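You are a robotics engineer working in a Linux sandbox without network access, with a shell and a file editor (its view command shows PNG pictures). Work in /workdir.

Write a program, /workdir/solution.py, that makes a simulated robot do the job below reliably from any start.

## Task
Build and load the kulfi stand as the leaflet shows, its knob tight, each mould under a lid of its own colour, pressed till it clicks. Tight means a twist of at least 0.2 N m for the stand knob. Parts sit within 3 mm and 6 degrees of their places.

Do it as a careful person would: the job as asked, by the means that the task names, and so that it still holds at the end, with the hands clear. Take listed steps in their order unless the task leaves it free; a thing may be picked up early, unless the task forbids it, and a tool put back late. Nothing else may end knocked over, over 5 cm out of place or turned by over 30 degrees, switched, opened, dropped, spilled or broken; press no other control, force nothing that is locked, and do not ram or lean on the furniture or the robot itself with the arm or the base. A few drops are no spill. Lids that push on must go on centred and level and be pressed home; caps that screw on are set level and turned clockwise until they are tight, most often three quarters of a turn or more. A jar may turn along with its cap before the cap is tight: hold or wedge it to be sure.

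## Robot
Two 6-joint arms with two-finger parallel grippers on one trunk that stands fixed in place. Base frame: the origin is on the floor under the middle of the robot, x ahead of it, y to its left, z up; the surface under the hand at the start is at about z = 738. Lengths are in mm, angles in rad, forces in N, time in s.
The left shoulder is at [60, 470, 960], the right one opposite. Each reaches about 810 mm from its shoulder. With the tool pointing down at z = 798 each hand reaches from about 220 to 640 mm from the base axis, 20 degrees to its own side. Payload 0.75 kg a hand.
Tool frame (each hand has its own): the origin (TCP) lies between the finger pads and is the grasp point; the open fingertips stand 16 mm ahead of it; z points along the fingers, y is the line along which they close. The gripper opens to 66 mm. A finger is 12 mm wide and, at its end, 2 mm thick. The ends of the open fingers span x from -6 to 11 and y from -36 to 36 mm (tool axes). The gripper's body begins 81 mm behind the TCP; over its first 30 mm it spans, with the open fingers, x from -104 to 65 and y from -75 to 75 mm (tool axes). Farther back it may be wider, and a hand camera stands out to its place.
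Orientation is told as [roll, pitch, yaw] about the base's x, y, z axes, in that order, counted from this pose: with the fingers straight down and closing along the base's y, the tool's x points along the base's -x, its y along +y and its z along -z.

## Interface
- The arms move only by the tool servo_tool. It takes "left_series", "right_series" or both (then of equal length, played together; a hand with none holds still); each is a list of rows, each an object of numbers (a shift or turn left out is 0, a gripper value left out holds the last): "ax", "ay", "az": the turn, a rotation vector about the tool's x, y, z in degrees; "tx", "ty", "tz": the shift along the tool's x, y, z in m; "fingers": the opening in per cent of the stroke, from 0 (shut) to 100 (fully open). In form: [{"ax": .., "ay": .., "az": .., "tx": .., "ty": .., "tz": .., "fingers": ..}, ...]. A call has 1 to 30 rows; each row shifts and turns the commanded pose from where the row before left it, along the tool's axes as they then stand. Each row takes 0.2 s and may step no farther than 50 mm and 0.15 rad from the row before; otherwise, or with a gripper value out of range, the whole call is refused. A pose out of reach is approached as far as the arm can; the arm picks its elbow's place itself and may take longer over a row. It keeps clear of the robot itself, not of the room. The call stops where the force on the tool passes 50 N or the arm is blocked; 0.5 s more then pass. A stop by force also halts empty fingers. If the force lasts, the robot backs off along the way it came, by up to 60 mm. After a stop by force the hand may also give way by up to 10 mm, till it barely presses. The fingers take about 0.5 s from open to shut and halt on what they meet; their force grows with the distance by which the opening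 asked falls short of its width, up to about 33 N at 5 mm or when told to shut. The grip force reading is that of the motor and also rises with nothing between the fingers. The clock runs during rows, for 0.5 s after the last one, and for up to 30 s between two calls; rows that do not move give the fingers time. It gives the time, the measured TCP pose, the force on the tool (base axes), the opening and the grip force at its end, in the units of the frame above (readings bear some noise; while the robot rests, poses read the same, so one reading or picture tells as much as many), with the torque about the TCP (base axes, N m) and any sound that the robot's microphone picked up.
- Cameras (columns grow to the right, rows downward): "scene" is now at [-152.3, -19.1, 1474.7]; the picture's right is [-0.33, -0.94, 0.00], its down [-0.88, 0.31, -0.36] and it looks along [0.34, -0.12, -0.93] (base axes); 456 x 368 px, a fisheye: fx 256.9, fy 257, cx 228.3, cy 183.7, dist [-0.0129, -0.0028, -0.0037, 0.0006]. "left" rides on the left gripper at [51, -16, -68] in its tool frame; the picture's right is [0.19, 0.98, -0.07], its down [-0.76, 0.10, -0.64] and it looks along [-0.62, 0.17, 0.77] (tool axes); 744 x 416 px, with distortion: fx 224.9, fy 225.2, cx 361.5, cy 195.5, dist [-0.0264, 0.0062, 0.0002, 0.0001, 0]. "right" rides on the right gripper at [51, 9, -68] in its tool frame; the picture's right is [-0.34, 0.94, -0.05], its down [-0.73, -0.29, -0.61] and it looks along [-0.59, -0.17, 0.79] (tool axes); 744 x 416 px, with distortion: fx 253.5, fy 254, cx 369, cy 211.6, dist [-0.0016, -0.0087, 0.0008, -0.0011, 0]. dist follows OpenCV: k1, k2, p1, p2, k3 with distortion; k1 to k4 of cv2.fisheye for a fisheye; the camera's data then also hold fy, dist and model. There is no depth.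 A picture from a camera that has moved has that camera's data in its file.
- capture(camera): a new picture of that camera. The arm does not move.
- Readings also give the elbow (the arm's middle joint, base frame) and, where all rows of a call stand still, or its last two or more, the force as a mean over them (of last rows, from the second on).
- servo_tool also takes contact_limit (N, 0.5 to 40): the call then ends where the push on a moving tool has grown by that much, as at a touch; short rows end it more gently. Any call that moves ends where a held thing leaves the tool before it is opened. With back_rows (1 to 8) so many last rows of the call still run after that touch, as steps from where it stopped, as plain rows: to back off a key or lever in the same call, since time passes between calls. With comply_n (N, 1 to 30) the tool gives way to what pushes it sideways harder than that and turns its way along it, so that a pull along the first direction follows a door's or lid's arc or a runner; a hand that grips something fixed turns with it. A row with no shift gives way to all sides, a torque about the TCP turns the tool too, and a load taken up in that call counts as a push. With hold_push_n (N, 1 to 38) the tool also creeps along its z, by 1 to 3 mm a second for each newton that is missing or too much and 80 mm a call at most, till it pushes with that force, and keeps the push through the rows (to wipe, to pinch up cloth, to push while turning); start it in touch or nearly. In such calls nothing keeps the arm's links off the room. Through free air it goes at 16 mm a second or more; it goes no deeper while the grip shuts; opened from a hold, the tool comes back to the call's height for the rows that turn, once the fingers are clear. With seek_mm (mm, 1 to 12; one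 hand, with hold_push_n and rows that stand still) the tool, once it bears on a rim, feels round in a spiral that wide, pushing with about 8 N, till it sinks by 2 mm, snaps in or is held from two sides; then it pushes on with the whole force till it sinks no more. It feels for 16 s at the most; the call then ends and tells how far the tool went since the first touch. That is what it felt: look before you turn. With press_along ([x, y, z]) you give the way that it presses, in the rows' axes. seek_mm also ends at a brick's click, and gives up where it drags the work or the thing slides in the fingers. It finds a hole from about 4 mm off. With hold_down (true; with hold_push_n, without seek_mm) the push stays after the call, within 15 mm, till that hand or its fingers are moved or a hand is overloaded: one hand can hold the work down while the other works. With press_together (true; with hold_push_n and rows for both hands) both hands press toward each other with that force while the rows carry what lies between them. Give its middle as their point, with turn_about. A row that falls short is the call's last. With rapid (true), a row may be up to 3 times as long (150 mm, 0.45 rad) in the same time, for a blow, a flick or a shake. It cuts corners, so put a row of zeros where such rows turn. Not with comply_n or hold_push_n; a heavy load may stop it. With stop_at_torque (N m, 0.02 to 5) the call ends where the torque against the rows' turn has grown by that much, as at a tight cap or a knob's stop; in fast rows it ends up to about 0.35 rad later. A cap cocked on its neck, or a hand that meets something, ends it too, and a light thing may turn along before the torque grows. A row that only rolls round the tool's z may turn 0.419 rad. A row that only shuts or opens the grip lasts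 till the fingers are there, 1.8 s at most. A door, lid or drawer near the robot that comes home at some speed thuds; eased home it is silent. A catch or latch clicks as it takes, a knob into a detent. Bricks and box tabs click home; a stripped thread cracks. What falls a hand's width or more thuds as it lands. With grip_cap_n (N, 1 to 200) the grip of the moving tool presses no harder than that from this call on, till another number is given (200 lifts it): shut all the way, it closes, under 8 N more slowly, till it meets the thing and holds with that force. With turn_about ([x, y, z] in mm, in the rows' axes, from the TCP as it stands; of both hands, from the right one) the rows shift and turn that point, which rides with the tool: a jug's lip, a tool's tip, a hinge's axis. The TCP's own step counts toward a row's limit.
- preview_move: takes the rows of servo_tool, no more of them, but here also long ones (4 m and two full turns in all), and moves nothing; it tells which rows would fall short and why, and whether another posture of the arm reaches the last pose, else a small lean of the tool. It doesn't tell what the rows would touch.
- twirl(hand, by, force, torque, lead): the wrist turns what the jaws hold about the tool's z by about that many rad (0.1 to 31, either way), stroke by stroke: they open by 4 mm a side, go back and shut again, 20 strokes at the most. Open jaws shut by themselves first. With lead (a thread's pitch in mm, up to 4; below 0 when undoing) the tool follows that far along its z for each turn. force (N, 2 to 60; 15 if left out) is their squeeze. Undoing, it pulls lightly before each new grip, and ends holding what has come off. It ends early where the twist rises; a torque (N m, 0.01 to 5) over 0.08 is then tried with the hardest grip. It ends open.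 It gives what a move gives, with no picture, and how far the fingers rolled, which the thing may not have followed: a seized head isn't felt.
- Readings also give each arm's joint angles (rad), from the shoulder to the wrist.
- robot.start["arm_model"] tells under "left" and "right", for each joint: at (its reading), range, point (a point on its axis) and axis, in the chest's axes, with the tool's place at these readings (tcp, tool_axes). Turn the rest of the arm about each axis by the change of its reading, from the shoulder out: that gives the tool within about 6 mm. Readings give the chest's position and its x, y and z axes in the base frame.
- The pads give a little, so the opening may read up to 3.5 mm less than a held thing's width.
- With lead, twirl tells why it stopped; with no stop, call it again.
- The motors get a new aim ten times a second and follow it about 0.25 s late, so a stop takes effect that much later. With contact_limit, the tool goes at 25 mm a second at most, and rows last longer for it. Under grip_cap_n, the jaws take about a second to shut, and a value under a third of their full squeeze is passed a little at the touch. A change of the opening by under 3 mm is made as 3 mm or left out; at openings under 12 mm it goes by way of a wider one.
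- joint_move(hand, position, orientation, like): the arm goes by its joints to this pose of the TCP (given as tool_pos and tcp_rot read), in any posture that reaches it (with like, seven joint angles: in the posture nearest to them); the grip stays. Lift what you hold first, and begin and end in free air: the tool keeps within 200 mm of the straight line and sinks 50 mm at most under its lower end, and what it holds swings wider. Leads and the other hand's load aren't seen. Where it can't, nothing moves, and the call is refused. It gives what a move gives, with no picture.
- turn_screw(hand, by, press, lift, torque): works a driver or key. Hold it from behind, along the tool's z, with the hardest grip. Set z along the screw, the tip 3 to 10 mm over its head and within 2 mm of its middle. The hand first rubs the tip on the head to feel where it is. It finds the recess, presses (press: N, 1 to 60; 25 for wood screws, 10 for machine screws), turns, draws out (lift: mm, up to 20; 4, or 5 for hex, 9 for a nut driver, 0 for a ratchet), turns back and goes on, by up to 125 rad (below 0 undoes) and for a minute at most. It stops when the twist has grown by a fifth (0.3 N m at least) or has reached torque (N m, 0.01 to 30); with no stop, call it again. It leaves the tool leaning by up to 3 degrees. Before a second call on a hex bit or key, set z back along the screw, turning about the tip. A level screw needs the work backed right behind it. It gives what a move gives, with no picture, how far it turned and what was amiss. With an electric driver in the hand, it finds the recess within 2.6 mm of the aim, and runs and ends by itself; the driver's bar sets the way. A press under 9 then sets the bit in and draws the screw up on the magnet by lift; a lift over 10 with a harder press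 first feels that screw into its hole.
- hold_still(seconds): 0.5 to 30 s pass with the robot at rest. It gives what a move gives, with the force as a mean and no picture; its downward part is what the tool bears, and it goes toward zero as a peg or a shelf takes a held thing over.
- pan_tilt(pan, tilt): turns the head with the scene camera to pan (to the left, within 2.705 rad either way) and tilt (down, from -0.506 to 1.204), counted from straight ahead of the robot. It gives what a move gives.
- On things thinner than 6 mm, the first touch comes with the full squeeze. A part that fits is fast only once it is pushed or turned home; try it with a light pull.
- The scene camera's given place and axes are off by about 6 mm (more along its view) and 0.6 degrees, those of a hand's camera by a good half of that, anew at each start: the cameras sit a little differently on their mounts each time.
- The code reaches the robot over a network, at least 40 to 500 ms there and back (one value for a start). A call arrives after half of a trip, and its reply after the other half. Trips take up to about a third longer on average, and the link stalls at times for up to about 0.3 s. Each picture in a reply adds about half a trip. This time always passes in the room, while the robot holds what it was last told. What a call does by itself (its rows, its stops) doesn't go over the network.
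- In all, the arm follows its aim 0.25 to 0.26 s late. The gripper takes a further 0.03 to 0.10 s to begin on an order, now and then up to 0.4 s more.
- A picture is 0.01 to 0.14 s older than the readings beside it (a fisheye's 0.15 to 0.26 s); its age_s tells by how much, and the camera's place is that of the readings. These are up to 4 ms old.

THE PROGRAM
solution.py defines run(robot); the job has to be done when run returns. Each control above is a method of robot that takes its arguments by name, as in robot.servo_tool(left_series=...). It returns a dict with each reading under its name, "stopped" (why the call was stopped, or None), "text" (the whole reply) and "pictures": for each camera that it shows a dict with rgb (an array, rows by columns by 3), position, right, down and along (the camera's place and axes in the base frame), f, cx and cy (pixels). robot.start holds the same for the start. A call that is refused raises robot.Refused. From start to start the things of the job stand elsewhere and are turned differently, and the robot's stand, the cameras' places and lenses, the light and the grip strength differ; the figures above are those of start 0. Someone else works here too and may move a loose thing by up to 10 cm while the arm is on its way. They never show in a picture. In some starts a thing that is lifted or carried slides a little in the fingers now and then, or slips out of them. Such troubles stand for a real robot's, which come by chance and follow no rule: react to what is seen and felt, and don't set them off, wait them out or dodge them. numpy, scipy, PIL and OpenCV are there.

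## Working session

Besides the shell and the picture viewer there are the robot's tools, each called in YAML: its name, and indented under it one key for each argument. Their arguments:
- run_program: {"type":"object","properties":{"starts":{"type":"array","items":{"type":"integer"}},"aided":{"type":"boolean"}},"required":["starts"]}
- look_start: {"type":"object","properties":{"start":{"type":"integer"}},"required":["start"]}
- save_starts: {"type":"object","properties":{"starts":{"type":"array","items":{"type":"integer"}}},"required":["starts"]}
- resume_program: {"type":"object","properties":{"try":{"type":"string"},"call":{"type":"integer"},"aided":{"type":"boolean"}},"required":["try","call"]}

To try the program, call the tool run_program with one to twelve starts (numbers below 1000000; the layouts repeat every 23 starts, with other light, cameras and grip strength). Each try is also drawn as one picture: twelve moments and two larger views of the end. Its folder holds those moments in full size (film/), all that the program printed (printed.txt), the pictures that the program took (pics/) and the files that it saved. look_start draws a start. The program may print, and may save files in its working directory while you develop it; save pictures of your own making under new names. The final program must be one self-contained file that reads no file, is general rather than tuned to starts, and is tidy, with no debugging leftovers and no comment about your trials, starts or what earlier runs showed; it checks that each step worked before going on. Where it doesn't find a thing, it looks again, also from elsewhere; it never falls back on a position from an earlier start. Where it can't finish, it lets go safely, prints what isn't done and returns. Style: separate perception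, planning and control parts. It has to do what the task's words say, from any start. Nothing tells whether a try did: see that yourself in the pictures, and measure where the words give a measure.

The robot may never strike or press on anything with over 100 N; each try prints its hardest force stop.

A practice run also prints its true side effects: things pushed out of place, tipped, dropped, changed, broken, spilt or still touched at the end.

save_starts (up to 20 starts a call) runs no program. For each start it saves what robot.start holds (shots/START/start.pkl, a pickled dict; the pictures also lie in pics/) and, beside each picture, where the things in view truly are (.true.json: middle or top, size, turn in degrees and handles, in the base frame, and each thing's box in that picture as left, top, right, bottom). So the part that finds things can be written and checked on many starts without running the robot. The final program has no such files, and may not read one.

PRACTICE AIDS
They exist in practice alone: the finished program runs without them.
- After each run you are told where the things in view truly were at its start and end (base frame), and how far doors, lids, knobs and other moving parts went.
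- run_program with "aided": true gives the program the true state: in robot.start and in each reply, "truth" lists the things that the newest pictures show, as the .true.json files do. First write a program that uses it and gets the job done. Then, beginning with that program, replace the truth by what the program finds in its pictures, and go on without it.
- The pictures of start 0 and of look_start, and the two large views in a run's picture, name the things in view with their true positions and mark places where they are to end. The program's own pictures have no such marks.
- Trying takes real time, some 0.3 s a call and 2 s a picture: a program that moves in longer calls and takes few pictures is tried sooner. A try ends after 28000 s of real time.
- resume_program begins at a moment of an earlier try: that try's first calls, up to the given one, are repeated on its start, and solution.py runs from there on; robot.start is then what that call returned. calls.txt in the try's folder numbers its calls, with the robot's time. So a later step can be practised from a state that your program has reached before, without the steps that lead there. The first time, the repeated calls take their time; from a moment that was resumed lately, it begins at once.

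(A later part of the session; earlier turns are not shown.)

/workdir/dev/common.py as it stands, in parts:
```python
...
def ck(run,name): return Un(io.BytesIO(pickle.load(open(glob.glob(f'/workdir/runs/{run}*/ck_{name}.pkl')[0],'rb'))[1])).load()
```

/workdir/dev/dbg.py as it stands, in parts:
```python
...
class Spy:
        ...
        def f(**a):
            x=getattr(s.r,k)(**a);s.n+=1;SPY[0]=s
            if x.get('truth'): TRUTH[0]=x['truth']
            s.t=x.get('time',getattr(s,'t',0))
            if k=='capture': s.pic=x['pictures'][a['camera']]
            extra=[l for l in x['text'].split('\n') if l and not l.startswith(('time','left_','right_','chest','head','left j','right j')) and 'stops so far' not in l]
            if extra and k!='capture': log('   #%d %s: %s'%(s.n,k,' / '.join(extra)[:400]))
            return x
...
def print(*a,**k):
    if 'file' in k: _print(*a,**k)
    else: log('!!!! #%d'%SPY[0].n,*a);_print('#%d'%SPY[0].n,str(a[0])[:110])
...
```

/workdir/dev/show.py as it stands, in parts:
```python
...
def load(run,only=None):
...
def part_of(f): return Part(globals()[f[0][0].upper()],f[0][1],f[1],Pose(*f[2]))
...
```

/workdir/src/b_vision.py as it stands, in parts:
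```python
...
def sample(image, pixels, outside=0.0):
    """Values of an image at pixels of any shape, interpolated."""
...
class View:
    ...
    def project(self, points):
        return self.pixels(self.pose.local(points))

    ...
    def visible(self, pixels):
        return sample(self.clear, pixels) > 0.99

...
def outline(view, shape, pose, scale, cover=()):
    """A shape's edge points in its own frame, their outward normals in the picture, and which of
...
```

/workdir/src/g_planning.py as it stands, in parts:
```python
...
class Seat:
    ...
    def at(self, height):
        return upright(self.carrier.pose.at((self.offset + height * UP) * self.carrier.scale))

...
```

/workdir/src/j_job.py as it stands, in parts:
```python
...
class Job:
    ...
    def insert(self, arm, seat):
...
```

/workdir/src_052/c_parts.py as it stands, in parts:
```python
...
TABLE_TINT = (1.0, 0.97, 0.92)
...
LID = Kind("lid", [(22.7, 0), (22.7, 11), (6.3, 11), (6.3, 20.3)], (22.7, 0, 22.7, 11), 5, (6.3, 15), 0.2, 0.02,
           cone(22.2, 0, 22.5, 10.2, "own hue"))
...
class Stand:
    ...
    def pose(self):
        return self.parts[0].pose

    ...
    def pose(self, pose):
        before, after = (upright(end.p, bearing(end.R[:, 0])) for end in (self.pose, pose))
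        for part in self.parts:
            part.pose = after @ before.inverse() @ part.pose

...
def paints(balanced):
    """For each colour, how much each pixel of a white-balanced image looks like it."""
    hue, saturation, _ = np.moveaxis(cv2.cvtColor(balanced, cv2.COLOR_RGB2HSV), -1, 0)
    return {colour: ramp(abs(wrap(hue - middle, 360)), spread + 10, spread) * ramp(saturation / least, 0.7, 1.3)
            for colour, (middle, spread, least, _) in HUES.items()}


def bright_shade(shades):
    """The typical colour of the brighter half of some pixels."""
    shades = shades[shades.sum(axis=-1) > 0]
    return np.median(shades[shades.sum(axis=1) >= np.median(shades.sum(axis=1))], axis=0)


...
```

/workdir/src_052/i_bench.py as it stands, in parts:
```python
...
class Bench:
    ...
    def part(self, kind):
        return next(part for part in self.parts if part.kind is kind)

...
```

View /workdir/v/a.png

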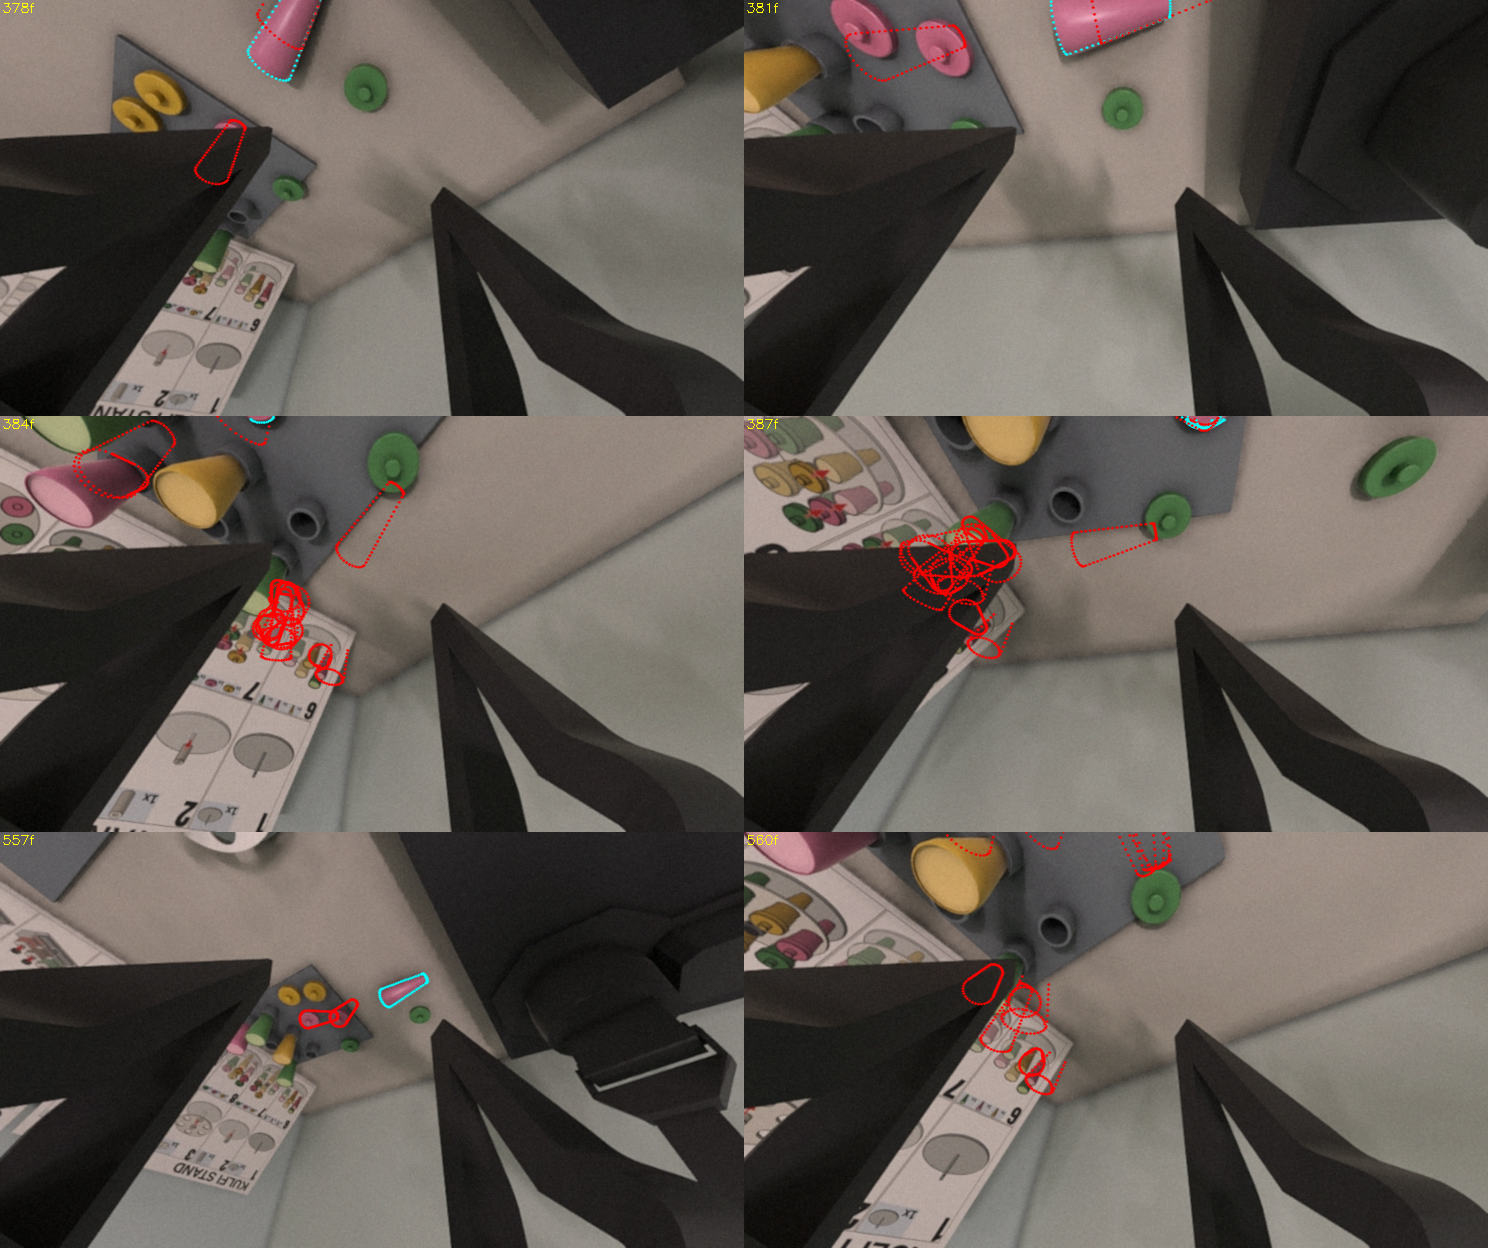

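```bash
cd /workdir/dev; grep "\[378, 381\]" ../runs/052_start185/out.txt | head -5 | cut -c1-160; cat > t49.py <<'E'
from show import *
V,M=load('052_start185',[378,381,551,554,557,720,723,332,335,308,311]);
for ns in ([308,311],[332,335],[378,381],[551,554],[557],[720,723]):
    vs=[V[n] for n in ns];f=max(vs[0].rec['fits'],key=lambda f:f[3]*(f[2][0][0]<260 or ns[0]<340));part=part_of(f);pose=part.pose
    for view in vs:
        edges = outline(view, part.edges, pose, part.scale)
        pixels = view.project(pose.at(edges.points)) - 3 * edges.normals
        sh=bright_shade(view.rgb[::8, ::8])
        balanced = sample(view.rgb, pixels[None]) / sh * np.float32(TABLE_TINT)
        vis=view.visible(pixels)
        print(ns,sh,np.median(sample(view.rgb, pixels[None])[0][vis],0),np.median(cv2.cvtColor(balanced,cv2.COLOR_RGB2HSV)[0][vis],0),{c:round(float(p[0]@vis),1) for c,p in paints(balanced).items()},vis.sum())
E
python t49.py; python - <<'E'
import sys;sys.path.insert(0,'/workdir/dev')
from common import *
for k in ('5','6','10','13','14','15'):
    job,_=ck('052_start185',k);print(k,[(str(p),p.pose.p.round()) for p in job.bench.parts if p.kind is LID and p.colour=='green'])
E
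```

```text
  fit recognise pink mould [378, 381] sup 0.73 seen 0.58 p [246.6 396.7 757.4] d [-0.9  1.7  6.9] ax [57.1 -3.1]
  fit recognise pink mould [378, 381] sup 0.41 seen 0.30 p [444.9 380.9 747.1] d [ 4.9  5.9 -3.4] ax [56.3 -2.3]
  fit recognise pink mould [378, 381] sup 0.38 seen 0.38 p [214.6 393.8 752. ] d [-2.9  1.3  1.5] ax [56.9 -2.5]
[308, 311] [158. 143. 135.] [147.76 103.91 109.39] [347.45   0.24   0.94] {'yellow': 0.0, 'pink': 50.0, 'green': 0.0} 50
[308, 311] [156. 145. 136.] [181.12 126.79 134.61] [346.15   0.27   1.16] {'yellow': 0.0, 'pink': 50.0, 'green': 0.0} 50
[332, 335] [169. 153. 144.] [109.97  72.98  74.54] [340.2    0.35   0.66] {'yellow': 0.2, 'pink': 44.9, 'green': 18.0} 66
[332, 335] [148. 138. 129.] [113.07  64.62  76.84] [341.37   0.41   0.76] {'yellow': 0.0, 'pink': 66.0, 'green': 0.0} 66
[378, 381] [139. 128. 120.] [134.18  77.74  91.21] [341.71   0.4    0.97] {'yellow': 0.0, 'pink': 38.0, 'green': 0.0} 38
[378, 381] [149. 137. 130.] [143.19  82.7   97.77] [342.33   0.4    0.96] {'yellow': 0.0, 'pink': 37.0, 'green': 0.0} 37
[551, 554] [145. 133. 125.] [137.22  83.51  93.72] [341.9    0.38   0.95] {'yellow': 0.0, 'pink': 35.0, 'green': 0.0} 35
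[551, 554] [140. 129. 122.] [164.43  89.17 111.41] [341.99   0.4    1.17] {'yellow': 0.0, 'pink': 58.0, 'green': 0.0} 58
[557] [135. 129. 121.] [149.42  82.41 101.35] [341.48   0.44   1.11] {'yellow': 0.0, 'pink': 66.0, 'green': 0.0} 66
[720, 723] [155. 140. 131.] [164.19 100.19 114.5 ] [340.07   0.36   1.06] {'yellow': 0.0, 'pink': 28.8, 'green': 0.0} 29
[720, 723] [141. 132. 124.] [137.78  81.08  93.7 ] [342.41   0.4    0.98] {'yellow': 0.0, 'pink': 29.0, 'green': 0.0} 29
5 [('green lid', array([495., 475., 755.])), ('green lid', array([396., 424., 747.]))]
6 [('green lid', array([495., 475., 755.])), ('green lid', array([396., 424., 747.]))]
10 [('green lid', array([495., 475., 755.])), ('green lid', array([396., 424., 747.]))]
13 [('green lid', array([495., 475., 755.])), ('green lid', array([277., -32., 837.]))]
14 [('green lid', array([495., 475., 755.])), ('green lid', array([277., -32., 837.]))]
15 [('green lid', array([495., 475., 755.])), ('green lid', array([276., -32., 837.]))]
```

```bash
cd /workdir && python dev/show.py 052_start185 744 2 311fr 332fr 335fr 348fr
```

```text
(no output)
```

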